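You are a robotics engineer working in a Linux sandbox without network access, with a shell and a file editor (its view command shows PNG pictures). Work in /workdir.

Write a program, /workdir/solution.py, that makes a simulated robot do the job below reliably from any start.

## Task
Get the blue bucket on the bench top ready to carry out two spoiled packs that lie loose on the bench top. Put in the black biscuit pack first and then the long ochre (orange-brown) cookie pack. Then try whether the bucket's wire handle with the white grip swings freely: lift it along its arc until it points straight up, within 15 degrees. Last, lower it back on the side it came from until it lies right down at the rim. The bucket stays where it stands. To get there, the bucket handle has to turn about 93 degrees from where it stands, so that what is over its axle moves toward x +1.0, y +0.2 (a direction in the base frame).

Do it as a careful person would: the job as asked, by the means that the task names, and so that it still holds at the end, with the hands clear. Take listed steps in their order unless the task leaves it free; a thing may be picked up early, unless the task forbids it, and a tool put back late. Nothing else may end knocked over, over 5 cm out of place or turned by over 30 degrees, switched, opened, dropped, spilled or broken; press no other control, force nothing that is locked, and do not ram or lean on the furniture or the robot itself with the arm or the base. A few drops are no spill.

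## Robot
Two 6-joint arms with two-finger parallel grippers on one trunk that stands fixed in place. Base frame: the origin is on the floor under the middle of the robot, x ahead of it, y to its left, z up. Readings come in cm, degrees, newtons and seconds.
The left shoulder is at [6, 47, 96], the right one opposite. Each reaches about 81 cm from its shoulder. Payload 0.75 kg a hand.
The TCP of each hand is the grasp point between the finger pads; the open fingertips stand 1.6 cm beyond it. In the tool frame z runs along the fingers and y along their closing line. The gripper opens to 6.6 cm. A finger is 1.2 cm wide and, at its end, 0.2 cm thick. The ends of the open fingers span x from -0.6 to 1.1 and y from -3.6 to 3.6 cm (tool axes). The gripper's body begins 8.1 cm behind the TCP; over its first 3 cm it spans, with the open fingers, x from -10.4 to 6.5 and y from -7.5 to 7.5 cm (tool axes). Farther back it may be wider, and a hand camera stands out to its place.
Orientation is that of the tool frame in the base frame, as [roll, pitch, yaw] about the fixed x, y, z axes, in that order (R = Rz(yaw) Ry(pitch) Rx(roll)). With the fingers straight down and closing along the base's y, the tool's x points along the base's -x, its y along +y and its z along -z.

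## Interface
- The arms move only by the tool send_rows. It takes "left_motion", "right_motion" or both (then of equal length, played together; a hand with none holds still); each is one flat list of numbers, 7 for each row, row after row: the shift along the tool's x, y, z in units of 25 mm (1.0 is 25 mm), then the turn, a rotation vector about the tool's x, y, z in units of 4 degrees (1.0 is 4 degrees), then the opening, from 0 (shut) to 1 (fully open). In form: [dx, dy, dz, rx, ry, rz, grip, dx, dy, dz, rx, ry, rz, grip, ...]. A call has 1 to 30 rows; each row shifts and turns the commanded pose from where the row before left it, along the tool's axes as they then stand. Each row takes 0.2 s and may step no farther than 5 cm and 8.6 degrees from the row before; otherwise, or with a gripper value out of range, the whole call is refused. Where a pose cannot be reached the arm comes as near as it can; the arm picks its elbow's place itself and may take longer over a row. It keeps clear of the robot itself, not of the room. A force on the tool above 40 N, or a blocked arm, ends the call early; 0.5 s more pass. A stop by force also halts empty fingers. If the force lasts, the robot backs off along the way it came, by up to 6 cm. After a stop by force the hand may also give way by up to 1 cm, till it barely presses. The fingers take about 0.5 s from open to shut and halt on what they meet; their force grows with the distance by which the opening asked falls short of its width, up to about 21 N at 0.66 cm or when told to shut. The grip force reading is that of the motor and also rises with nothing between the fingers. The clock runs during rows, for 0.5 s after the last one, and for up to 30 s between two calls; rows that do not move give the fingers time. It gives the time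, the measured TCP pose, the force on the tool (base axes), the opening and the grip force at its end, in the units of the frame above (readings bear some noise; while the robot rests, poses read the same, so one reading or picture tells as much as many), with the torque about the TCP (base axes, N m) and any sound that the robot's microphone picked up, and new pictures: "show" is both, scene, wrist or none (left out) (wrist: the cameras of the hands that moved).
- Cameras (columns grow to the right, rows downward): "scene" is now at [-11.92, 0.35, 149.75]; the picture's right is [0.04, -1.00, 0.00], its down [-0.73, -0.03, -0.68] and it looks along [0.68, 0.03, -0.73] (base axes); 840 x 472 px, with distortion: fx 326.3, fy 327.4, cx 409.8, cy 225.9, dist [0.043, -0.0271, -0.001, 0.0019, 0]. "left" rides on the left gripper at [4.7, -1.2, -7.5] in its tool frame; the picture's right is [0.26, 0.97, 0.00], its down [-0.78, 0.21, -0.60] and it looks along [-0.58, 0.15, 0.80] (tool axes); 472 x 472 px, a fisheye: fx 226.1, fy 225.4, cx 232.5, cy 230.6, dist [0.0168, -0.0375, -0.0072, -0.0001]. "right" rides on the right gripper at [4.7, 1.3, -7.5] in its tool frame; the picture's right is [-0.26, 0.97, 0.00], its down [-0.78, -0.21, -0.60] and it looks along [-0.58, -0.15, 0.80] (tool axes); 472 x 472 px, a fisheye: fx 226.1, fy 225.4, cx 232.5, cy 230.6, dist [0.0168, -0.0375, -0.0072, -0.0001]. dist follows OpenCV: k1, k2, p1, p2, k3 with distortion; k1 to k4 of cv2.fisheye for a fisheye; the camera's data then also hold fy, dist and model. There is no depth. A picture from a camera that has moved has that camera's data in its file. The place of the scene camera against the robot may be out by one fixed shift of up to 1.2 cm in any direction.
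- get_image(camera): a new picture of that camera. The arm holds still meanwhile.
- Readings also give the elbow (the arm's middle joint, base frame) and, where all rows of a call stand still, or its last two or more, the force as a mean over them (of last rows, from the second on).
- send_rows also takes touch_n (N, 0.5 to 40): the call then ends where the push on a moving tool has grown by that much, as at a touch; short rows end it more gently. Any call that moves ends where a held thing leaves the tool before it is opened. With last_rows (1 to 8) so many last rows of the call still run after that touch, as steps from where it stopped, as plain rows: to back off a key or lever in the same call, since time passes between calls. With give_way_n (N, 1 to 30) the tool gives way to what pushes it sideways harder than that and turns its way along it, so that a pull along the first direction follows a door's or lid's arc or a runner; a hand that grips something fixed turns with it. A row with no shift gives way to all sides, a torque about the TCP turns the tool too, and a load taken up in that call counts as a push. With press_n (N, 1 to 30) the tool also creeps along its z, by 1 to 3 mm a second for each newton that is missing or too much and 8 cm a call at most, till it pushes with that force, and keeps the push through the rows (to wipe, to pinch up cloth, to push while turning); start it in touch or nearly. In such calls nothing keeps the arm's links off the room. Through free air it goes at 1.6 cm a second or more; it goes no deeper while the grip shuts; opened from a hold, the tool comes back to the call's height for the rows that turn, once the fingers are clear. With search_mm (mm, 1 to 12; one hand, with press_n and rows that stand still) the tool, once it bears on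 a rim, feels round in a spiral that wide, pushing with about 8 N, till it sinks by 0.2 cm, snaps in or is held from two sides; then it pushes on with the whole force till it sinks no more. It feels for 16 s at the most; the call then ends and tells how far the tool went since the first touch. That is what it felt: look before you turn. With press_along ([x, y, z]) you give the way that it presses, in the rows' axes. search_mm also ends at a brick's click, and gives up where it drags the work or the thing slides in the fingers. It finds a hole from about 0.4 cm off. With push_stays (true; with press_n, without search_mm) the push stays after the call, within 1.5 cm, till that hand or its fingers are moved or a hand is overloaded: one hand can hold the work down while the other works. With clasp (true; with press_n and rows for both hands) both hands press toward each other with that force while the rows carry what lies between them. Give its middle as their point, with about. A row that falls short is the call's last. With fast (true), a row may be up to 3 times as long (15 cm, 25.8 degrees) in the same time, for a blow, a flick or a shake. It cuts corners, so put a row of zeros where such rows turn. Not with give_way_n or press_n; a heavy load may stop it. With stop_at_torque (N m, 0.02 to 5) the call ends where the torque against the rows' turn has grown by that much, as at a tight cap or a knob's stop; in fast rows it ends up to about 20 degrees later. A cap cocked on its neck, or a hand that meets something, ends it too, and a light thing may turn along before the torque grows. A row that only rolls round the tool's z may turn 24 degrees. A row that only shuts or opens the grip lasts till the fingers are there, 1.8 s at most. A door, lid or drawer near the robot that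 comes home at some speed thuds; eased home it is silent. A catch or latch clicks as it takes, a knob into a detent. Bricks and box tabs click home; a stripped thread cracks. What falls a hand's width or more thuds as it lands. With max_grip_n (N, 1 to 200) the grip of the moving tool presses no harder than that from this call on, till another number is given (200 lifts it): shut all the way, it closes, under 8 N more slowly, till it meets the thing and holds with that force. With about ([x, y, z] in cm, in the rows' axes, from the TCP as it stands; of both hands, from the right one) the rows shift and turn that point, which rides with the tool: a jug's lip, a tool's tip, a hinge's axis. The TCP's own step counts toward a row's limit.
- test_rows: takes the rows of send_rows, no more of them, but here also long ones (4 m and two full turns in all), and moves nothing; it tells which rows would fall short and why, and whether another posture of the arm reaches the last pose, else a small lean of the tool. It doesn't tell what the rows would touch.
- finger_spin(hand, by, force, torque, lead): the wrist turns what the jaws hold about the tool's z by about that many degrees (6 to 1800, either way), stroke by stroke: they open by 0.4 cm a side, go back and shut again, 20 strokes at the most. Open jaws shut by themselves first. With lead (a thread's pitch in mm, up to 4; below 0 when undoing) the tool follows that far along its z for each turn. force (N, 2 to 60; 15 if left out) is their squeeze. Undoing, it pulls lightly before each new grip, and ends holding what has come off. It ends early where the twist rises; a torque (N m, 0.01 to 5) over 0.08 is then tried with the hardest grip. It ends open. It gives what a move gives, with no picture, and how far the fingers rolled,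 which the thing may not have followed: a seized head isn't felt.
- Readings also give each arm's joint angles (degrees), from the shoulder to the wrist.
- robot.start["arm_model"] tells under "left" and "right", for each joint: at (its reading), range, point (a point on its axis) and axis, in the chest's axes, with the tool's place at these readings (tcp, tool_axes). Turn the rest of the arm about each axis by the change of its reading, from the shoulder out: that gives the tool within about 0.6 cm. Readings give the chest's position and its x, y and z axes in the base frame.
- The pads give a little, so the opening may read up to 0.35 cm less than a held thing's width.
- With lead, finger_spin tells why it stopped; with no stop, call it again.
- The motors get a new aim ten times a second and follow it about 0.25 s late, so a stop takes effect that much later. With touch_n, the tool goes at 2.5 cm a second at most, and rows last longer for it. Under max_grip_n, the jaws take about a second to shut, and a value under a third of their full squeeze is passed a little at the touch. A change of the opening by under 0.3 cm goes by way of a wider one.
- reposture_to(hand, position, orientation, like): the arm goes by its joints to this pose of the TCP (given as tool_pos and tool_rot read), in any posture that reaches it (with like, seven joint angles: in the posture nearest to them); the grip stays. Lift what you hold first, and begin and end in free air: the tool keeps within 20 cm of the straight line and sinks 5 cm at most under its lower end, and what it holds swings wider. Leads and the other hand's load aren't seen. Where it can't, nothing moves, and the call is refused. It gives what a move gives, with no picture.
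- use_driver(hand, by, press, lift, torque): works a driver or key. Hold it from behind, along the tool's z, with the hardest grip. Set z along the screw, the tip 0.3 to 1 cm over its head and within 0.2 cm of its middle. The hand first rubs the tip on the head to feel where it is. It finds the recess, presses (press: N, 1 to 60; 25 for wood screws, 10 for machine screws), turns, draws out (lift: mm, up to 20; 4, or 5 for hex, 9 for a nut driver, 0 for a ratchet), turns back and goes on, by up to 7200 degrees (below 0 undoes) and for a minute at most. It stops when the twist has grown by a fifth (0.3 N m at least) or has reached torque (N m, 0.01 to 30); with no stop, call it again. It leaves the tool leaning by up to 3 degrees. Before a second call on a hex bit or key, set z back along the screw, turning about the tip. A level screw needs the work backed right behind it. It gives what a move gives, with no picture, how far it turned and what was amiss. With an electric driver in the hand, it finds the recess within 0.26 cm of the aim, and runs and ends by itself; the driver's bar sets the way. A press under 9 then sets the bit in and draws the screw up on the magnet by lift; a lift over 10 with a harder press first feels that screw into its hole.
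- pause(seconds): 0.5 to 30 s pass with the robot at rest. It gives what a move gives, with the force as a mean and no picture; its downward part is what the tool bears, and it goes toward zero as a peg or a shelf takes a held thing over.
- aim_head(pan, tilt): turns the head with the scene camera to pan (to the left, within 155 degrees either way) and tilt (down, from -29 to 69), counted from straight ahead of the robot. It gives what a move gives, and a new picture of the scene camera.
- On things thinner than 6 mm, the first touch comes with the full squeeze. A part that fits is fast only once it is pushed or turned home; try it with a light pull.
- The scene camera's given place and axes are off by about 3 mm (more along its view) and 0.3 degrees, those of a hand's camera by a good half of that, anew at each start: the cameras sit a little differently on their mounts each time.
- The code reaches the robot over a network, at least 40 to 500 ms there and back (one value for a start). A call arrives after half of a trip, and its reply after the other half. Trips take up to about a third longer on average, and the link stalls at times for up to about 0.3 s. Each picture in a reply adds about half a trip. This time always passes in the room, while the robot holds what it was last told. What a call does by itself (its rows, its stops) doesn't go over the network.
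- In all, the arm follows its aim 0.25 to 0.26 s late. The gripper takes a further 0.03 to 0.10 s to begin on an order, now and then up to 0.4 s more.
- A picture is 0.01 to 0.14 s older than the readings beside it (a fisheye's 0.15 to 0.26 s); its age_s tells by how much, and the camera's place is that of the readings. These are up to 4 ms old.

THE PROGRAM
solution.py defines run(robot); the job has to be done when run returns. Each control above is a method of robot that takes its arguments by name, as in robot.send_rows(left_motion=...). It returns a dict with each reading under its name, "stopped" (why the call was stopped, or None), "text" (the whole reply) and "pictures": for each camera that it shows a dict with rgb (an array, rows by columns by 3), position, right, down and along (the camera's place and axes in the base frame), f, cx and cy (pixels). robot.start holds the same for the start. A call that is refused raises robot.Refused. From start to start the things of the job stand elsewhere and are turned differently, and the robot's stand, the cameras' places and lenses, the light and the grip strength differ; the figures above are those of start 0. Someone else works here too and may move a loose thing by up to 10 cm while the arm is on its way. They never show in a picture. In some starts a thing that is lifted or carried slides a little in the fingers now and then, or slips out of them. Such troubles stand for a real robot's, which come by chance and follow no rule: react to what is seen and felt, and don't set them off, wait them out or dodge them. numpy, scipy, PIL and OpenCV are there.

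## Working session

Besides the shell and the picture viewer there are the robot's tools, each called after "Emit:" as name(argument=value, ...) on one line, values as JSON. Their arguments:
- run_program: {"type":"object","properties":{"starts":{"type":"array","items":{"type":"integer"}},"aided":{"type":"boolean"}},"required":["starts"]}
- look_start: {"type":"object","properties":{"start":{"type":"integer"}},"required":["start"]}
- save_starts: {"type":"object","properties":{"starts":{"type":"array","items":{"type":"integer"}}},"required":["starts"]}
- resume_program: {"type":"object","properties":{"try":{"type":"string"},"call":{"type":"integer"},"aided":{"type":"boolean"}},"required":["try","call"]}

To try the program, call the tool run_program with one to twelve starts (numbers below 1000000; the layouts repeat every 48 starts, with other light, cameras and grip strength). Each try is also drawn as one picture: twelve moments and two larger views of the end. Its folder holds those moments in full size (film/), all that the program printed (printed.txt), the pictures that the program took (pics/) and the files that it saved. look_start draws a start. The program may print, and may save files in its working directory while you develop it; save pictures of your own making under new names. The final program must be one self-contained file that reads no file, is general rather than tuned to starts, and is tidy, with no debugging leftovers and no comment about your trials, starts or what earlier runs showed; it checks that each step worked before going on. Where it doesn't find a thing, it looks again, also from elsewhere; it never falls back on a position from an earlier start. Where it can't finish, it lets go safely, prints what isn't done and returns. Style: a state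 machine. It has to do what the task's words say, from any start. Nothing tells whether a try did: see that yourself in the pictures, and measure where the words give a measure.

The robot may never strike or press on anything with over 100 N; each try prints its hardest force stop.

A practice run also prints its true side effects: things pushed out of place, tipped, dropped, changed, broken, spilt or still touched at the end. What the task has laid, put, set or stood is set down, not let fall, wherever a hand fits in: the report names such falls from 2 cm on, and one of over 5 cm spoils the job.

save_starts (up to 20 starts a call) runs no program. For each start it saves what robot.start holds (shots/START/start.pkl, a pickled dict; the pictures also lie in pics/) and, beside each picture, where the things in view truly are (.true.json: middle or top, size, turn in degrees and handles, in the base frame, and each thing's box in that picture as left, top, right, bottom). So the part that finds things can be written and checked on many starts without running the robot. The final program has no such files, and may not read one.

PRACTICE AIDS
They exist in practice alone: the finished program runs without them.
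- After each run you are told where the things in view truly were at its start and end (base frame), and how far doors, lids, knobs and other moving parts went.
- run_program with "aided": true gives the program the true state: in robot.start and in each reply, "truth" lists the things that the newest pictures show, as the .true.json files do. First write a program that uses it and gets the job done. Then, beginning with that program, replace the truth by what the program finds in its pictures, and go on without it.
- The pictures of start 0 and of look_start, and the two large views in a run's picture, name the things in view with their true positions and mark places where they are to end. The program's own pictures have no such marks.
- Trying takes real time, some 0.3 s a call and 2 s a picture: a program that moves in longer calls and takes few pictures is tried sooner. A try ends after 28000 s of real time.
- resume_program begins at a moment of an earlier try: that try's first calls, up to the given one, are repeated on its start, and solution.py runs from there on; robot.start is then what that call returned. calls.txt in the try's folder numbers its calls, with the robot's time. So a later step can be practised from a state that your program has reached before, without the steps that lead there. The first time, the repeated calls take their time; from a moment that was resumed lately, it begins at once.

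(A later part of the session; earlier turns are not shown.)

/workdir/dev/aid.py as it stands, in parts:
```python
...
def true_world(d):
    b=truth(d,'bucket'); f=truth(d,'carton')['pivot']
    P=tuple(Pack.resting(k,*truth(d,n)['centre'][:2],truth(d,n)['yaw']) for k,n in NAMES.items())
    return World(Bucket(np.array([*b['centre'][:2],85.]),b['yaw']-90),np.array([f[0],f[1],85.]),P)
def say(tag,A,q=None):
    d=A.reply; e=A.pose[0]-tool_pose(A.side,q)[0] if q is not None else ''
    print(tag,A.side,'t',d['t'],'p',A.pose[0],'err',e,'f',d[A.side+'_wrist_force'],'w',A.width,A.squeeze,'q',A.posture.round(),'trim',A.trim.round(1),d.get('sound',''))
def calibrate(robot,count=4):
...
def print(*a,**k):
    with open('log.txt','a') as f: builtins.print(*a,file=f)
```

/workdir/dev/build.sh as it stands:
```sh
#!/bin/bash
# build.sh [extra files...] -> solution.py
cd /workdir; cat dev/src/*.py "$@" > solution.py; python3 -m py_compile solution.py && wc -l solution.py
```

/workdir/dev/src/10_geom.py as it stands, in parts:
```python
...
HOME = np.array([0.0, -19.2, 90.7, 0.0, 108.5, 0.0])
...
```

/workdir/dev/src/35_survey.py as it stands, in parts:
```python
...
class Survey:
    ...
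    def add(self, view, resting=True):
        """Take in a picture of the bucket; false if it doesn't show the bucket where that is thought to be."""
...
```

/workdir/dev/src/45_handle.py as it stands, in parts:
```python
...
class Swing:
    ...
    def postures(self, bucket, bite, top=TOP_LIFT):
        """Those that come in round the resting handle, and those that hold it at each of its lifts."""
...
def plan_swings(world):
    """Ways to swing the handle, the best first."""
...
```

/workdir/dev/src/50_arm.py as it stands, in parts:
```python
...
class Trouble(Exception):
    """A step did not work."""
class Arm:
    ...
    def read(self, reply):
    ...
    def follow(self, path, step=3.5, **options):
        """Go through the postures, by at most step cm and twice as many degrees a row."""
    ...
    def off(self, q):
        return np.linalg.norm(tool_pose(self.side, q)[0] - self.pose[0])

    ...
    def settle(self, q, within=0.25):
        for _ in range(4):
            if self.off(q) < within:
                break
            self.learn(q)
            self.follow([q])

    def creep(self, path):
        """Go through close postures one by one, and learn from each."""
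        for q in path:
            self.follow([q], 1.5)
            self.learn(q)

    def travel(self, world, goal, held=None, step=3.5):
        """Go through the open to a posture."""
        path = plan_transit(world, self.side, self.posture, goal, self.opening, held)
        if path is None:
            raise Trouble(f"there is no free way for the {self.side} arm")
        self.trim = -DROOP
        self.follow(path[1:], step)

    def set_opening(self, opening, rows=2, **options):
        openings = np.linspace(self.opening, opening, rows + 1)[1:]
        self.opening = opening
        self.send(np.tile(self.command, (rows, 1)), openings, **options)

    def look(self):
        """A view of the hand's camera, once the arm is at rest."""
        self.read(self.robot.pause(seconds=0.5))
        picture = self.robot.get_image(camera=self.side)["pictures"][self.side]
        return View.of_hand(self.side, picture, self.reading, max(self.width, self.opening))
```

```bash
cd /workdir; cat dev/src/40_plan.py dev/src/45_handle.py dev/src/50_arm.py
```

```text
# ---------------------------------------------------------------- planning

APPROACH = 9.0


def search(cost, guess, spread, rounds=20, count=96):
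    """The cheapest vector that a cloud of trials finds as it drifts and shrinks, and its cost."""
    rng = np.random.default_rng(0)
    best = mean = np.asarray(guess, float)
    cov = np.diag(np.broadcast_to(spread, mean.shape) ** 2.0)
    for _ in range(rounds):
        trials = rng.multivariate_normal(mean, cov, count, method="eigh")
        trials[0] = best
        costs = np.nan_to_num(cost(trials), nan=1e6)
        elite = trials[np.argsort(costs)[:count // 6]]
        cov = 0.4 * cov + 0.6 * (elite - mean).T @ (elite - mean) / len(elite)
        best, mean = elite[0], elite.mean(0)
    return best, costs.min()


def short_of(value, wanted):
    return np.maximum(wanted - value, 0)


def tightness(gap):
    """A cost that sets in gently at a gap of 2.5 cm and steeply at 1 cm."""
    return 0.6 * short_of(gap, 2.5) + 5 * short_of(gap, 1.0)


def hand_points(side, q, opening, held=None):
    """Points on the fingers and on what they hold."""
    shape = finger_points(opening)
    return carried(shape if held is None else np.vstack([shape, held.outline()]), *tool_pose(side, q))


def self_gap(side, q):
    """How far the palm keeps from the arm's own forearm and shoulder."""
    forearm, _, _, tool = link_poses(side, q)
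    palm = carried(PALM_SHAPE, *tool)
    along_arm = (palm - forearm[0][..., None, :]) @ forearm[1]
    to_forearm = np.hypot(np.hypot(along_arm[..., 0], along_arm[..., 1]), short_of(FOREARM, along_arm[..., 2])) - 4.0
    to_shoulder = np.linalg.norm((palm - SHOULDER[side])[..., :2], axis=-1) - 12.0
    return np.minimum(to_forearm, to_shoulder).min(-1)


def free_gap(world, side, q, opening=FULL_OPENING, held=None):
    """The least gap round the arm in the open. Only the fingers and their load may come down to the bench."""
    arm, hand = arm_points(side, q), hand_points(side, q, opening, held)
    gaps = (world.clearance(np.concatenate([arm, hand], -2)).min(-1), self_gap(side, q) + 2.0,
            arm[..., 2].min(-1) - BENCH_Z, joint_slack(q) * 5 + 4.0)
    return np.min(gaps, 0)


def bucket_gap(world, side, q, held=None):
    """The least gap round the arm as it reaches into the bucket. What it holds may brush the wall."""
    arm, bucket = arm_points(side, q), world.bucket
    links, palm = arm[..., :-len(PALM_SHAPE), :], arm[..., -len(PALM_SHAPE):, :]
    fingers = hand_points(side, q, FULL_OPENING)
    over_rim = bucket.inside(links) + 3 * short_of(RIM_RADIUS + 1.5, bucket.polar(links)[0])
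    gaps = [over_rim.min(-1), bucket.inside(palm).min(-1),
            bucket.inside(fingers).min(-1), fingers[..., 2].min(-1) - FLOOR_Z + 1.5,
            world.around(arm[..., ::3, :]).min(-1), self_gap(side, q) + 2.0, joint_slack(q) * 5 + 4.0]
    if held is not None:
        load = carried(held.outline(), *tool_pose(side, q))
        gaps.append((bucket.inside(load) + np.interp(load[..., 2], (FLOOR_Z + 8, RIM_Z - 4), (1.5, -0.8))).min(-1))
    return np.min(gaps, 0)


def straight(side, q, shift, count=6):
    """Postures that shift the tool along a straight line."""
    pos, axes = tool_pose(side, q)
    return joints_for(side, between(pos, pos + shift, count), axes[..., None, :, :])


def plan_transit(world, side, start, goal, opening=FULL_OPENING, held=None):
    """Postures that lead through the open from one posture to another, or None."""
    def gaps(path):
        low = hand_points(side, path, opening, held)[..., 2].min(-1) - BENCH_Z
        return np.minimum(free_gap(world, side, path, opening, held), low)

    def through(via, count):
        return np.concatenate([between(start + 0 * via, via, count), between(via, goal + 0 * via, count)], -2)

    def cost(via):
        length = np.linalg.norm(via - start, axis=-1) + np.linalg.norm(via - goal, axis=-1)
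        lack = short_of(gaps(through(via, 9)), 4.0)
        return 3 * lack.max(-1) + lack.mean(-1) + 0.01 * length

    needed = min(gaps(np.array([start, goal])).min() - 0.4, 3.0)
    if gaps(between(start, goal, 40)).min() >= needed:
        return np.array([start, goal])
    middle = (start + goal) / 2
    drawn_in = np.concatenate([middle[:1], [-25.0, 75.0], middle[3:]])
    best = None
    for guess in (middle, drawn_in):
        via, _ = search(cost, guess, (15, 15, 15, 25, 20, 25), rounds=7, count=42)
        gap = gaps(through(via, 30)).min()
        if best is None or gap > best[0]:
            best = gap, np.array([start, via, goal])
        if gap >= needed:
            break
    return best[1] if best[0] >= min(needed, 1.5) else None


@dataclass(frozen=True)
class Hold:
    """A way to take a pack across its thickness: how far from its middle, and how steeply to its length."""
    offset: float
    slope: float
    rise: float = 0.0
    camera_down: bool = True

    def tool_pose(self, pack, end, lean=0.0):
        outward = end * pack.axes[:, 0]
        up = from_rotvec(lean * outward) @ pack.axes[:, 2]
        s, c = np.sin(np.radians(self.slope)), np.cos(np.radians(self.slope))
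        z, x = -c * outward - s * up, (s * outward - c * up) * (1 if self.camera_down else -1)
        return pack.centre + self.offset * outward + self.rise * pack.axes[:, 2], np.column_stack([x, np.cross(z, x), z])

    def held(self, kind):
        pack = Pack.resting(kind, 0, 0, 0)
        return pack.seen_from(*self.tool_pose(pack, 1))


def deepest_posture(world, side, held, floor):
    """The posture that brings a held pack lowest in the bucket, and the height of the pack's middle then."""
    def cost(q):
        pos, axes = tool_pose(side, q)
        sunk = short_of(carried(held.outline(), pos, axes)[..., 2].min(-1), floor)
        return (pos + axes @ held.centre)[..., 2] + 5 * sunk + tightness(bucket_gap(world, side, q, held))

    toward = unit((world.bucket.foot - SHOULDER[side]) * [1, 1, 0])
    reach = min(np.linalg.norm((world.bucket.foot - SHOULDER[side])[:2]) - 6, 54)
    axes = turn(2, bearing(toward)) @ turn(1, 160.0)
    guess = joints_for(side, SHOULDER[side] + reach * toward + 24 * UP + HAND_LENGTH * axes[:, 2], axes)
    found = [search(cost, np.append(guess[:5], twist), (2, 4, 6, 8, 8, 25), rounds=30) for twist in (0, -110, 110)]
    return min(found, key=lambda f: f[1])


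def way_out(world, side, q, held):
    """Postures that draw the hand and its load out of the bucket."""
    def lowest(p):
        return hand_points(side, p, FULL_OPENING, held)[..., 2].min(-1)

    path = [q]
    while lowest(path[-1]) < RIM_Z + 4:
        last, level = path[-1], lowest(path[-1]) + 2.0
        q, _ = search(lambda p: 3 * short_of(lowest(p), level) + tightness(bucket_gap(world, side, p, held))
                      + 0.01 * (((p - last) * (2, 1, 1, 1, 1, 0.6)) ** 2).sum(-1),
                      last, (1, 3, 4, 3, 4, 4), rounds=10, count=60)
        if len(path) > 30:
            return None
        path.append(q)


def grasp_paths(world, side, pos, axes):
    """Postures that come in to tool poses along the fingers, and that lift from there; and their least gap."""
    axes = axes[..., None, :, :]
    approach = joints_for(side, between(pos - APPROACH * axes[..., 0, :, 2], pos, 5), axes)
    lift = joints_for(side, between(pos, pos + 5 * UP, 3), axes)
    both = np.concatenate([approach, lift], -2)
    good = followable(both)
    gap = np.full(good.shape, -9.0)
    if good.any():
        gap[good] = free_gap(world, side, both[good]).min(-1)
    return approach, lift, gap


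def lookouts(world, side, target, count):
    """Postures, each far from the others, in which the hand points at a place from well clear of everything."""
    q = np.random.default_rng(0).uniform([-85, -30, 30, -120, 20, -130], [85, 45, 130, 120, 112, 130], (60000, 6))
    pos, axes = tool_pose(side, q)
    reach = np.linalg.norm(target - pos, axis=1)
    aimed = ((target - pos) * axes[..., 2]).sum(1) > 0.97 * reach
    q = q[aimed & (reach > 25) & (reach < 40) & (pos[:, 2] > BENCH_Z + 15)]
    points = np.concatenate([arm_points(side, q), hand_points(side, q, FULL_OPENING)], -2)
    q = q[(world.clearance(points).min(-1) > 6) & (free_gap(world, side, q) > 3.5)]
    chosen = [HOME]
    while len(chosen) <= min(count, len(q)):
        apart = np.linalg.norm((q[:, None] - np.array(chosen)) * (3, 2, 2, 1, 1.5, 0.7), axis=-1).min(1)
        chosen.append(q[apart.argmax()])
    return sorted(chosen[1:], key=lambda p: p[5])


# ---------------------------------------------------------------- planning the handle's swing

TOP_LIFT = 84.0
# Heights of the handle over the rim at which the hand stops and corrects itself while it passes there.
RIM_STEPS = np.array([-1.6, -0.8, 0.0, 0.8, 1.6])
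# A swing's shape: the place along the wire, the hand's slant to the wire, and its tilt at the rim and at the top.
SHAPE_RANGE = np.array([np.inf, 45.0, 25.0, 45.0])


@dataclass(frozen=True)
class Catch:
    """The handle's radius where it is pinched, and the fingers' opening as they come in."""
    radius: float
    opening: float


AT_GRIP, AT_WIRE = Catch(1.0, 3.4), Catch(0.2, 1.7)


@dataclass(frozen=True, eq=False)
class Swing:
    """A way to pinch the handle with the very fingertips, which have to pass the rim, and to turn with it."""
    side: str
    catch: Catch
    flip: int
    shape: np.ndarray

    def lifts(self, top=TOP_LIFT):
        """The handle's angles at rest, at the steps past the rim and along its arc."""
        lever = WIRE_RADIUS * np.cos(np.radians(self.shape[..., :1]))
        low = np.degrees(np.arcsin(np.clip((RIM_Z + RIM_STEPS - AXLE_Z) / lever, -0.9, 0.9)))
        return np.concatenate([0 * lever + REST_LIFT, low, between(low[..., -1:], 0 * lever + top, 8)[..., 1:, 0]], -1)

    def poses(self, bucket, bite, top=TOP_LIFT):
        """The tool's poses at these lifts, with a corner of the fingertips this far past the handle's middle."""
        along, slant, first, last = np.moveaxis(self.shape[..., None, :], -1, 0)
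        lift = self.lifts(top)
        tilt = first + (last - first) * (lift - REST_LIFT) / (top - REST_LIFT)
        pads = bucket.handle_axes(lift) @ turn(2, along) @ turn(1, tilt)
        axes = pads @ turn(2, slant) @ np.array([[0, 0, -1], [-self.flip, 0, 0], [0, self.flip, 0]])
        tip = bucket.wire(along + 0 * lift, lift) - (bite - 0.85 * np.abs(np.sin(np.radians(slant))))[..., None] * pads[..., 0]
        return tip - apply(axes, [0.25, 0, 1.6]), axes

    def postures(self, bucket, bite, top=TOP_LIFT):
        """Those that come in round the resting handle, and those that hold it at each of its lifts."""
        pos, axes = self.poses(bucket, bite, top)
        out = heading(bucket.yaw + self.shape[..., 0])
        closing, fingers = axes[..., 0, :, 1], axes[..., 0, :, 2]
        away = unit(out - closing * (out * closing).sum(-1, keepdims=True) - fingers)
        approach = between(pos[..., 0, :] + 6 * away, pos[..., 0, :], 4)
        return joints_for(self.side, approach, axes[..., :1, :, :]), joints_for(self.side, pos, axes)

    def room(self, bucket, bite):
        """How near to the bucket's axis the fingertips pass the rim."""
        pos, axes = self.poses(bucket, bite)
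        tips = finger_points(2 * self.catch.radius)
        r, z = bucket.polar(carried(tips[tips[:, 2] > -1], pos[..., :6, :], axes[..., :6, :, :]))
        return (r + short_of(RIM_Z, z) + short_of(z, RIM_Z - 1.5)).min((-1, -2))

    def gap(self, world, path):
        """The least gap round the arm in these postures, but for that between the fingertips and the bucket."""
        points, fingers = arm_points(self.side, path), hand_points(self.side, path, self.catch.opening)
        roots = fingers[..., finger_points(0)[:, 2] < -1, :]
        gaps = (world.clearance(points).min(-1), world.around(fingers[..., ::2, :]).min(-1),
                world.bucket.outside(roots).min(-1) + 1.5,
                self_gap(self.side, path) + 2.0, points[..., 2].min(-1) - BENCH_Z, joint_slack(path) * 0.5 + 1.5)
        return np.min(gaps, 0).min(-1)


def plan_swings(world):
    """Ways to swing the handle, the best first."""
    def cost(swing):
        approach, lifting = swing.postures(world.bucket, 0.45)
        path = np.concatenate([approach[:, ::3], lifting[:, 5:]], -2)
        steps = np.nan_to_num(np.abs(np.diff(path, axis=-2)), nan=0).max((-1, -2))
        unreached, (along, _, first, last) = np.isnan(path).any(-1).mean(-1), swing.shape.T
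        strain = ((swing.shape / SHAPE_RANGE) ** 4).sum(-1) + ((last - first) / 25) ** 2
        place = short_of(abs(along), 27) + short_of(30, abs(along)) ** 2 / 300 + short_of(60, abs(along)) + 1.0
        gap = np.full(len(path), -3.0)
        if not unreached.all():
            gap[unreached == 0] = np.maximum(swing.gap(world, path[unreached == 0][:, [0, 1, 3, 5, 7, 9]]), -3)
        return (strain + place * (swing.catch is AT_WIRE) + 0.05 * short_of(25, steps) + 30 * unreached
                + 15 * short_of(swing.room(world.bucket, 0.45), 14.1)
                + 0.2 * short_of(joint_slack(path).min(-1), 0) + 2 * tightness(gap - 0.5))

    def refined(swing, spread, rounds):
        free = [swing.catch is AT_WIRE, 1, 1, 1]
        shape, price = search(lambda s: cost(replace(swing, shape=s * free)), swing.shape, spread, rounds, 48)
        return price, replace(swing, shape=shape * free)

    spread = np.array([10, 35, 15, 20])
    rough = [refined(Swing(side, catch, flip, np.array([along, 0, 0, 0])), spread, 6)
             for side in SHOULDER for catch, along in ((AT_GRIP, 0), (AT_WIRE, 45), (AT_WIRE, -45)) for flip in (1, -1)]
    fine = sorted((refined(swing, spread / 3, 10) for _, swing in sorted(rough, key=lambda f: f[0])[:4]), key=lambda f: f[0])
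    plan_swings.log = [round(float(f[0]), 1) for f in fine]
    paths = [(swing, np.vstack(swing.postures(world.bucket, 0.45))) for _, swing in fine]
    return [swing for swing, path in paths if followable(path) and swing.gap(world, path) > 0.8]


# ---------------------------------------------------------------- moving the arms

STOP_LOW = np.array([-174.0, -100.0, 14.0, -174.0, 4.0, -174.0])
STOP_HIGH = np.array([174.0, 69.0, 175.0, 174.0, 125.0, 174.0])
# How far the soft joints stay behind their command through friction, and below it through weight.
BACKLASH = np.array([0.07, 0.7, 0.25, 0.15, 0.15, 0.1])
DROOP = np.array([0.0, 0.6, 0.0, 0.0, 0.1, 0.0])


class Trouble(Exception):
    """A step did not work."""


class Arm:
    """Takes an arm through true postures: it allows for the errors that the survey has found, and for friction."""

    def __init__(self, robot, side, survey):
        self.robot, self.side, self.survey = robot, side, survey
        self.read(robot.start)
        self.command, self.sense, self.trim = self.reading, np.zeros(6), -DROOP
        self.opening = FULL_OPENING if self.width > FULL_OPENING - 0.3 else self.width

    def read(self, reply):
        pos = np.array(reply[self.side + "_tool_pos"], float)
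        axes = Rotation.from_euler("xyz", reply[self.side + "_tool_rot"], degrees=True).as_matrix()
        wrist = pos - HAND_LENGTH * axes[:, 2] - SHOULDER[self.side]
        self.reading = joints_for(self.side, pos - unit(wrist) * short_of(WRIST_REACH, np.linalg.norm(wrist)), axes)
        self.width = reply[self.side + "_grip_width"]
        self.squeeze = reply[self.side + "_finger_force"]
        self.reply = reply

    def errors(self, q):
        return joint_errors(self.side, q, self.survey.state[Survey.JOINTS[self.side]])

    @property
    def posture(self):
        return self.reading + self.errors(self.reading)

    @property
    def pose(self):
        return tool_pose(self.side, self.posture)

    def send(self, commands, openings, **options):
        """One row for each commanded posture."""
        pos, axes = tool_pose(self.side, np.vstack([self.command, commands]))
        rows = np.column_stack([apply(inverse(axes[:-1]), np.diff(pos, axis=0)) / 2.5,
                                to_rotvec(inverse(axes[:-1]) @ axes[1:]) / 4, openings / FULL_OPENING])
        try:
            reply = self.robot.send_rows(**{self.side + "_motion": rows.ravel().tolist()}, **options)
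        except self.robot.Refused as refusal:
            raise Trouble(f"the {self.side} arm's rows were refused: {refusal}") from None
        self.read(reply)
        self.command = self.reading if reply["stopped"] else commands[-1]
        if reply["stopped"]:
            raise Trouble(f"the {self.side} arm was stopped: {reply['stopped']}")

    def follow(self, path, step=3.5, **options):
        """Go through the postures, by at most step cm and twice as many degrees a row."""
        corners, dense = np.vstack([self.posture, path]), [self.command]
        for a, b in zip(corners, corners[1:]):
            self.sense = np.where(np.abs(b - a) > 0.15, np.sign(b - a), self.sense)
            leg = between(a, b, int(np.abs(b - a).max()) + 2)[1:]
            dense.append(np.clip(leg - self.errors(leg) + BACKLASH * self.sense + self.trim, STOP_LOW, STOP_HIGH))
        dense = np.vstack(dense)
        pos, axes = tool_pose(self.side, dense)
        effort = np.max([np.linalg.norm(np.diff(pos, axis=0), axis=1), np.abs(np.diff(dense, axis=0)).max(1) / 2.5,
                         np.linalg.norm(to_rotvec(inverse(axes[:-1]) @ axes[1:]), axis=1) / 2], 0)
        way = np.concatenate([[0], np.cumsum(effort + 1e-6)])
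        ease = np.ones(int(way[-1] / step) + 2)
        ease[[0, -1]] = 0.5
        marks = np.cumsum(ease) / ease.sum() * way[-1]
        commands = np.column_stack([np.interp(marks, way, joint) for joint in dense.T])
        for batch in np.array_split(commands, (len(commands) + 29) // 30):
            self.send(batch, np.full(len(batch), self.opening), **options)
        if self.off(corners[-1]) > 4.5:
            self.command = self.reading
            raise Trouble(f"the {self.side} arm did not get where it was sent")

    def off(self, q):
        return np.linalg.norm(tool_pose(self.side, q)[0] - self.pose[0])

    def learn(self, q):
        """Lead the next commands by a share of what the joints have missed this posture by."""
        self.trim = np.clip(self.trim + 0.7 * (q - self.posture), -DROOP - 2.0, -DROOP + 2.0)

    def settle(self, q, within=0.25):
        for _ in range(4):
            if self.off(q) < within:
                break
            self.learn(q)
            self.follow([q])

    def creep(self, path):
        """Go through close postures one by one, and learn from each."""
        for q in path:
            self.follow([q], 1.5)
            self.learn(q)

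    def travel(self, world, goal, held=None, step=3.5):
        """Go through the open to a posture."""
        path = plan_transit(world, self.side, self.posture, goal, self.opening, held)
        if path is None:
            raise Trouble(f"there is no free way for the {self.side} arm")
        self.trim = -DROOP
        self.follow(path[1:], step)

    def set_opening(self, opening, rows=2, **options):
        openings = np.linspace(self.opening, opening, rows + 1)[1:]
        self.opening = opening
        self.send(np.tile(self.command, (rows, 1)), openings, **options)

    def look(self):
        """A view of the hand's camera, once the arm is at rest."""
        self.read(self.robot.pause(seconds=0.5))
        picture = self.robot.get_image(camera=self.side)["pictures"][self.side]
        return View.of_hand(self.side, picture, self.reading, max(self.width, self.opening))
```

```bash
cd /workdir; cat dev/e8.py; cat dev/e5.py; cat dev/load.py dev/tw.py dev/sh.py dev/mont.py dev/t18.py
```

```text
import pickle
def run(robot):
    T=true_world(robot.start); print('true',T.bucket)
    VIEWS=[]; add=Survey.add
    def logged(self,v): VIEWS.append(v); return add(self,v)
    Survey.add=logged
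    S,arms,W=calibrate(robot)
    sw=plan_swings(W)[0]; A=arms[sw.side]; print(sw,plan_swings.log)
    def tell(tag,q):
        say(tag,A,q)
    def show(tag):
        tag in (3,'top') and VIEWS.append((tag,A.look())); d=robot.get_image(camera='scene'); print('   ',tag,[t for t in d['truth'] if 'bucket' in t['name']])
    ap,rise,arc=sw.postures(S.bucket)
    A.travel(W,ap[0]); A.settle(ap[0]); tell('pre',ap[0])
    for k in range(2):
        before=A.pose[0]-S.bucket.foot; ok=S.add(A.look()); print('close view',ok,A.pose[0]-S.bucket.foot-before,S.bucket,np.median(S.last[0]),S.last[1])
        ap,rise,arc=sw.postures(S.bucket)
        if k==0: A.creep(ap[1:2])
    A.creep(ap[2:]); A.settle(ap[-1]); tell('entry',ap[-1]); show('entry')
    try:
        for i,q in enumerate(rise):
            A.creep([q]); tell('rise',q)
            if i in (3,5,8): show(i)
        A.creep(arc); A.settle(arc[-1]); tell('top',arc[-1]); show('top')
        ap,rise,arc=sw.postures(S.bucket,0.1)
        A.creep(arc[::-1][1:]); tell('back',arc[0]); show('back')
        for i,q in enumerate(rise[::-1]):
            A.creep([q]); tell('sink',q)
            if i in (3,5,8): show(i)
            if A.off(q)>1.0: raise Trouble('stuck')
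        A.creep([ap[-1]]); A.follow(ap[::-1][1:],1.5); show('out')
        A.travel(W,HOME); show('home')
    finally:
        pickle.dump(([(v[0],v[1].__dict__) if isinstance(v,tuple) else ('add',v.__dict__) for v in VIEWS],S.state,S.cov,S.votes),open('views.pkl','wb'))
def run(robot):
    W=true_world(robot.start)
    for side,pack in zip(('right','left'),W.packs):
        A=Arm(robot,side); W=W.without(pack.kind); name=NAMES[pack.kind]
        def tell(tag,held=None):
            e=robot.get_image(camera=side); d=robot.get_image(camera='scene'); t=truth(d,name) or truth(e,name); say(tag,A)
            if t: print('    ',t,'in tool',(np.array(t['centre'])-A.pos)@A.axes, 'planned',held.centre if held else '')
        for k in range(3):
            opts=[]
            for hold in (Hold(5,48,False),Hold(5,55,False),Hold(5,45),Hold(5,32)):
                for end in (1,-1):
                    ap,lift,gap=grasp_paths(W,side,*hold.tool_pose(pack,end)); print(hold,end,gap)
                    if gap>0.8: opts.append((hold,end,ap,lift))
            hold,end,ap,lift=opts[0]; held=hold.held(pack.kind)
            A.follow(plan_transit(replace(W,packs=W.packs+(pack,)),side,A.aim,ap[0])); A.settle(ap[0]); say('pre',A)
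            old,pack=pack,true_pack(robot,pack.kind,side)
            if np.linalg.norm(old.centre-pack.centre)<0.5: break
        A.follow(ap,1.5); A.settle(ap[-1]); tell('at')
        A.set_opening(0,3); tell('shut',held)
        A.follow(lift,1.0); tell('lift',held)
        q,c=deepest_posture(W,side,held,FLOOR_Z+(0 if pack.kind is BLACK else 1)); out=way_out(W,side,q,held); print(q,c,held.moved_to(*tool_pose(side,q)))
        A.follow(plan_transit(W,side,A.aim,out[-1],3,held),2.5); tell('over',held)
        A.follow(out[::-1][:len(out)//2],1.5); tell('half',held)
        A.follow(out[::-1][len(out)//2:],1.2); A.settle(q); tell('down',held)
        A.set_opening(FULL_OPENING,6); tell('open')
        A.follow(out,2); tell('out')
        A.follow(plan_transit(W,side,A.aim,HOME)); say('home',A)
import sys,glob,json,pickle,os,re
exec(''.join(open(f).read() for f in sorted(glob.glob('/workdir/dev/src/*.py'))))
np.set_printoptions(precision=2,suppress=True,linewidth=170)
def loadpic(path):
    c=json.load(open(path+'.json')); c={k:(np.array(v) if isinstance(v,list) else v) for k,v in c.items()}
    c['rgb']=cv2.imread(path+'.png')[...,::-1].copy(); return c
def start(s): return pickle.load(open(f'/workdir/shots/{s}/start.pkl','rb'))
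def true(s):
    T={}
    for c in ('scene','left','right'):
        for t in json.load(open(f'/workdir/shots/{s}/pics/000_{c}.true.json'))['things']:
            if t['name'] not in T or abs(T[t['name']]['centre'][2]-88)>abs(t['centre'][2]-88): T[t['name']]=t
    return T
def draw(im,c,P,col,S=1,closed=False,dots=False):
    u=((project(c,P)+.5)*S-.5)
    if dots:
        for p in u: cv2.circle(im,tuple(np.round(p).astype(int)),1,col,-1)
    else: cv2.polylines(im,[np.round(u*16).astype(np.int32)],closed,col,1,cv2.LINE_AA,4)
def big(c,S=1,g=0.75): return cv2.resize((255*(c['rgb'][...,::-1]/255.)**g).astype(np.uint8),None,fx=S,fy=S,interpolation=cv2.INTER_CUBIC)
def sheet(o,cols,path='/workdir/dev/z.png'):
    o=list(o)
    while len(o)%cols: o.append(o[0]*0)
    cv2.imwrite(path,np.vstack([np.hstack(o[i:i+cols]) for i in range(0,len(o),cols)]))
exec(open('/workdir/dev/load.py').read())
import time
def world(s):
    T=true(s); b=T['bucket']; f=[t for n,t in T.items() if 'carton' in n][0]['pivot']
    P=tuple(Pack.resting(k,*T[n]['centre'][:2],T[n]['yaw']) for k,n in ((BLACK,'chocolate biscuit pack'),(OCHRE,'cookie pack')))
    return World(Bucket(np.array([*b['centre'][:2],85.]),b['yaw']-90),np.array([f[0],f[1],85.]),P)
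import sys,re
for l in open(sys.argv[1]+'/log.txt'):
    m=re.match(r"    (\w+) (\[\{.*)",l)
    if m:
        T=eval(m.group(2)); b=[t for t in T if t['name']=='bucket']; h=[t for t in T if 'handle' in t['name']]
        print(m.group(1),b and (b[0]['centre'],b[0]['yaw'],b[0]['tilt']),h and h[0]['now'])
import cv2,numpy as np,sys,glob
# mont.py rundir cols scale name...
d=sys.argv[1]; cols=int(sys.argv[2]); sc=float(sys.argv[3]); o=[]
for n in sys.argv[4:]:
    im=cv2.imread(f'{d}/pics/{n}.png') if not n.endswith('.png') else cv2.imread(f'{d}/{n}')
    if im.shape[1]>700: im=im[:,184:656]
    im=(255*(im/255.)**0.75).astype(np.uint8)
    im=cv2.resize(im,None,fx=sc,fy=sc,interpolation=cv2.INTER_AREA if sc<1 else cv2.INTER_CUBIC); cv2.putText(im,n,(3,14),0,.5,(0,255,255),1); o.append(im)
while len(o)%cols: o.append(o[0]*0)
cv2.imwrite('dev/z.png',np.vstack([np.hstack(o[i:i+cols]) for i in range(0,len(o),cols)]))
exec(open('/workdir/dev/tw.py').read())
for s in map(int,sys.argv[1:]):
    W=replace(world(s),packs=()); t=time.time(); S=plan_swings(W)
    if S: ap,arc=S[0].postures(W.bucket,.45)
    print(s,wrap(W.bucket.yaw),plan_swings.log,len(S),*([S[0].side,S[0].flip,S[0].shape.round(),S[0].room(W.bucket,.45).round(2),ap[-1].round(),arc[-1].round(),S[0].gap(W,np.vstack([ap,arc])).round(1)] if S else []),flush=True)
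```

View /workdir/start0/pics/000_scene.png

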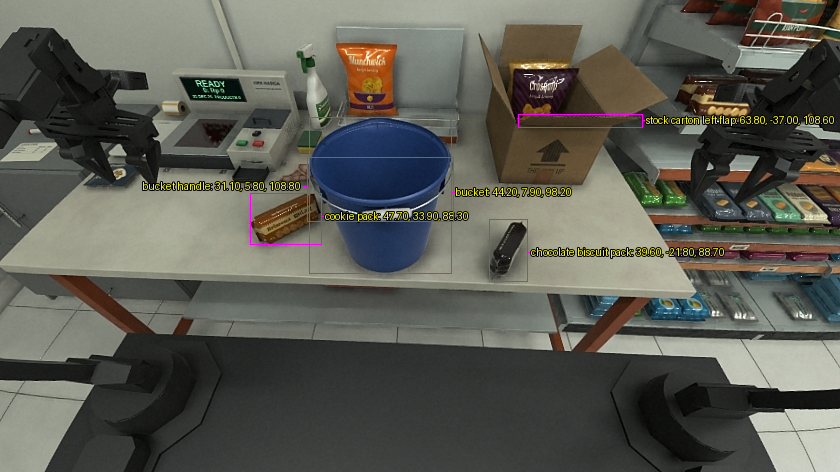

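```bash
cd /workdir; OMP_NUM_THREADS=1 python3 dev/t18.py 0 1 2 3 4 5 6 7 11 14; cat dev/t1.py | head -30
```

```text
0 -171.0 [0.7, 1.1, 2.5, 2.6] 4 left 1 [  0. -40.  -1.   8.] 14.1 [-81.   2. 125. 118.  60. -43.] [-41.  24.  26. -15.  91.  39.] 3.4
1 85.0 [2.4, 2.9, 3.2, 5.5] 4 left 1 [36. 36. -2.  5.] 14.09 [-63.   3. 120. 122.  49. -46.] [-73.  22.  57.  66.  68. 100.] 4.4
2 76.0 [1.7, 1.8, 2.5, 5.3] 4 left -1 [30.  2. -3.  9.] 14.1 [ -30.   -5.  131. -122.   53.   45.] [-64.  25.  25.  14.  97. -44.] 3.2
3 175.0 [1.6, 1.9, 2.4, 2.5] 4 right -1 [28.  6. -3.  8.] 14.1 [  72.   -4.  129. -122.   53.   45.] [ 37.  25.  26.  15.  95. -42.] 3.4
4 91.0 [2.3, 2.5, 3.7, 16.9] 3 right -1 [44. 37. -1. -3.] 14.09 [ 72.  53.  37. -89.  79.  -2.] [ 66.  18.  70. -80.  64.  80.] 3.5
5 -179.0 [0.5, 1.2, 1.6, 2.5] 4 left 1 [  0. -36.  -1.   8.] 14.1 [-88.  -2. 129. 117.  62. -43.] [-46.  22.  27. -16.  95.  41.] 3.7
6 69.0 [1.2, 2.6, 2.6, 10.0] 4 left -1 [30.  9. -3.  6.] 14.1 [ -19.    9.  114. -111.   60.   36.] [-53.  25.  28.  11.  87. -30.] 4.2
7 72.0 [1.6, 2.5, 4.6, 5.8] 4 left -1 [30. 16. -3.  7.] 14.1 [ -28.    7.  116. -127.   46.   46.] [-57.  29.  26.  18.  81. -37.] 3.3
11 89.0 [2.2, 2.7, 3.6, 4.5] 4 left 1 [35. 32. -2.  4.] 14.09 [-74.  -0. 124. 114.  58. -43.] [-80.  26.  46.  63.  82. 103.] 4.3
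14 -6.0 [2.0, 2.8, 6.5, 8.0] 3 left -1 [45. 32. -1. -2.] 14.1 [-21.  42.  58. -90.  89.   8.] [-26.   8.  81. -75.  70.  80.] 3.0
exec(open('/workdir/dev/tw.py').read())
for D in (54,58,61,63,65,67):
    W=World(Bucket(np.array([6+D*.707,-47+D*.707,85.]),0),np.array([100,-47,85.]))
    print(D)
    for h in (Hold(0,90,1.5),Hold(0,90,2.5),Hold(3.5,75,1.5),Hold(3.5,75,2.5),Hold(3.5,75,2.5,False),Hold(4,60,1.5),Hold(4,60,2.5),Hold(4,60,2.5,False),Hold(4.5,45,2)):
        t=time.time(); held=h.held(BLACK); q,c=deepest_posture(W,'right',held,FLOOR_Z-.4); t1=time.time()-t
        p=held.moved_to(*tool_pose('right',q))
        print('  ',h,'cost %.1f com %.1f low %.1f gap %.1f elev %.0f'%(c-FLOOR_Z,p.centre[2]-FLOOR_Z,p.outline()[:,2].min()-FLOOR_Z,bucket_gap(W,'right',q,held),np.degrees(np.arcsin(abs(p.axes[2,0])))),q.round())
```

```bash
cd /workdir; cat > dev/e9.py <<'EOF'
import pickle
def run(robot):
    T=true_world(robot.start); print('true',T.bucket)
    S,arms,W=calibrate(robot)
    sw=plan_swings(W)[0]; A=arms[sw.side]; print(sw,plan_swings.log)
    def tell(tag,q): say(tag,A,q)
    def show(tag,hand=False):
        if hand: A.look()
        d=robot.get_image(camera='scene'); print('   ',tag,[t for t in d['truth'] if 'bucket' in t['name']])
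    def grip(o,**k):
        try: A.set_opening(o,**k)
        except Trouble as t: print('TROUBLE',t)
    ap,lift=sw.postures(S.bucket,0.45)
    A.travel(W,ap[0]); A.settle(ap[0]); tell('pre',ap[0])
    print('close view',S.add(A.look()),S.bucket)
    grip(sw.catch.opening)
    for bite in (0.0,0.2,0.45):
        ap,lift=sw.postures(S.bucket,bite)
        A.creep(ap[1:] if bite==0 else ap[-1:]); A.settle(ap[-1],0.12); tell('entry',ap[-1])
        grip(0,max_grip_n=10); A.read(robot.pause(seconds=0.5)); tell('pinch %.2f'%bite,ap[-1]); show('b%d'%(bite*100),True)
        if bite<0.4: grip(sw.catch.opening)
    for i,q in enumerate(lift[1:]):
        A.creep([q]); tell('up',q)
        if i in (2,4,7): show('u%d'%i)
    A.settle(lift[-1]); show('top',True)
    for i,q in enumerate(lift[::-1][1:]):
        A.creep([q]); tell('down',q)
        if i in (3,6,8,11): show('d%d'%i)
        if A.off(q)>1.0: raise Trouble('stuck')
    grip(sw.catch.opening); A.follow(ap[::-1][1:],1.5); show('out')
    A.travel(W,HOME); show('home')
EOF
dev/build.sh dev/aid.py dev/e9.py
```

```text
1213 solution.py
```

Emit:
run_program(starts=[0,1,14], aided=true)

```text
start 0: the program ran to its end; ended at 157 s after 99 calls; force stops 0; side effects: none; picture: runs/017_start0/film.png
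truly, at the start (base frame, cm): chocolate biscuit pack middle [39.6, -21.8, 88.7], turned 150.0 degrees; bucket middle [44.2, 7.9, 98.2], turned -81.0 degrees; cookie pack middle [47.7, 33.9, 88.3], turned -48.0 degrees; bucket handle middle [31.1, 5.8, 108.8], turned to 93.0 degrees (shut 93.0, open -93.0); stock carton left flap middle [63.8, -37.0, 108.6], turned to 52.3 degrees (shut -90.0, open 60.0)
truly, at the end (base frame, cm): chocolate biscuit pack middle [39.6, -21.8, 88.7], turned 150.0 degrees; bucket middle [45.3, 8.0, 98.2], turned -80.0 degrees; cookie pack middle [47.7, 33.9, 88.3], turned -48.0 degrees; bucket handle middle [32.2, 5.8, 108.8], turned to 93.0 degrees (shut 93.0, open -93.0); stock carton left flap middle [63.8, -37.0, 108.6], turned to 52.3 degrees (shut -90.0, open 60.0)
truly, parts that move: bucket handle turns from 93 (shut) to -93 (open) degrees: 93 at the start, 91.9 to 93 on the way, 93 at the end; stock carton left flap turns from -90 (shut) to 60 (open) degrees: 52.3 at the start, 52.3 to 52.3 on the way, 52.3 at the end; clear key slides from 0 (shut) to 3 (open) mm: -0 at the start, -0 to -0 on the way, -0 at the end; print key slides from 0 (shut) to 3 (open) mm: -0 at the start, -0 to -0 on the way, -0 at the end

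start 1: the program ran to its end; ended at 148 s after 95 calls; force stops 0; side effects: none; picture: runs/017_start1/film.png
truly, at the start (base frame, cm): chocolate biscuit pack middle [41.2, -28.5, 88.7], turned -102.0 degrees; bucket middle [48.2, -3.0, 98.2], turned 175.0 degrees; cookie pack middle [41.9, 25.4, 88.3], turned -83.0 degrees; bucket handle middle [49.3, 10.2, 108.8], turned to 93.0 degrees (shut 93.0, open -93.0); stock carton left flap middle [53.8, -42.0, 108.6], turned to 52.3 degrees (shut -90.0, open 60.0); print key middle [64.0, 49.5, 93.3], slid to -0.0 (shut 0.0, open 0.3); clear key middle [64.0, 44.5, 93.3], slid to -0.0 (shut 0.0, open 0.3)
truly, at the end (base frame, cm): chocolate biscuit pack middle [41.2, -28.5, 88.7], turned -102.0 degrees; bucket middle [48.2, -3.0, 98.2], turned 175.0 degrees; cookie pack middle [41.9, 25.4, 88.3], turned -83.0 degrees; bucket handle middle [49.4, 10.2, 108.8], turned to 93.0 degrees (shut 93.0, open -93.0); stock carton left flap middle [53.8, -42.0, 108.6], turned to 52.3 degrees (shut -90.0, open 60.0); clear key middle [64.0, 44.5, 93.3], slid to -0.0 (shut 0.0, open 0.3); print key middle [64.0, 49.5, 93.3], slid to -0.0 (shut 0.0, open 0.3)
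truly, parts that move: bucket handle turns from 93 (shut) to -93 (open) degrees: 93 at the start, 5.6 to 93 on the way, 93 at the end; stock carton left flap turns from -90 (shut) to 60 (open) degrees: 52.3 at the start, 52.3 to 52.3 on the way, 52.3 at the end; print key slides from 0 (shut) to 3 (open) mm: -0 at the start, -0 to -0 on the way, -0 at the end; clear key slides from 0 (shut) to 3 (open) mm: -0 at the start, -0 to -0 on the way, -0 at the end; stock carton back flap turns from -90 (shut) to 60 (open) degrees: 38.2 at the start, 38.2 to 38.2 on the way, 38.2 at the end

start 14: the program crashed; ended at 158 s after 102 calls; force stops 0; side effects: bucket is still touched; bucket/bail is still touched; picture: runs/017_start14/film.png
truly, at the start (base frame, cm): chocolate biscuit pack middle [40.8, -27.3, 88.7], turned -60.0 degrees; bucket middle [37.8, -1.5, 98.2], turned 84.0 degrees; cookie pack middle [40.3, 35.0, 88.3], turned 132.0 degrees; stock carton left flap middle [53.8, -37.0, 108.6], turned to 52.3 degrees (shut -90.0, open 60.0); clear key middle [64.0, 49.5, 93.3], slid to -0.0 (shut 0.0, open 0.3); print key middle [64.0, 54.5, 93.3], slid to -0.0 (shut 0.0, open 0.3); checked cloth middle [58.5, 29.4, 86.9], its own corners [[55.6, 28.6, 85.1], [61.9, 22.8, 85.3], [52.6, 27.1, 85.2], [56.0, 42.9, 85.5]], 17% lying open
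truly, at the end (base frame, cm): chocolate biscuit pack middle [40.8, -27.3, 88.7], turned -60.0 degrees; bucket middle [38.2, -1.0, 98.1], turned 82.0 degrees; cookie pack middle [40.3, 35.0, 88.3], turned 132.0 degrees; bucket handle middle [50.9, -2.9, 112.6], turned to 76.2 degrees (shut 93.0, open -93.0); stock carton left flap middle [53.8, -37.0, 108.6], turned to 52.3 degrees (shut -90.0, open 60.0); checked cloth middle [58.5, 29.4, 86.9], its own corners [[55.6, 28.6, 85.1], [61.9, 22.8, 85.3], [52.6, 27.1, 85.2], [56.0, 42.9, 85.5]], 17% lying open; stock carton back flap middle [77.0, -20.9, 110.1], turned to 38.2 degrees (shut -90.0, open 60.0)
truly, parts that move: stock carton left flap turns from -90 (shut) to 60 (open) degrees: 52.3 at the start, 52.3 to 52.3 on the way, 52.3 at the end; clear key slides from 0 (shut) to 3 (open) mm: -0 at the start, -0 to -0 on the way, -0 at the end; print key slides from 0 (shut) to 3 (open) mm: -0 at the start, -0 to -0 on the way, -0 at the end; bucket handle turns from 93 (shut) to -93 (open) degrees: 93 at the start, 7.6 to 93 on the way, 76.2 at the end; stock carton back flap turns from -90 (shut) to 60 (open) degrees: 38.2 at the start, 38.2 to 38.2 on the way, 38.2 at the end; spray bottle trigger turns from 0 (shut) to 20 (open) degrees: -0 at the start, -0 to -0 on the way, -0 at the end; station power switch turns from -12 (shut) to 12 (open) degrees: 12 at the start, 12 to 12 on the way, 12 at the end
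Traceback (most recent call last):
  File "solution.py", line 1211, in run
    if A.off(q)>1.0: raise Trouble('stuck')
                     ^^^^^^^^^^^^^^^^^^^^^^
<run_path>.Trouble: stuck
```

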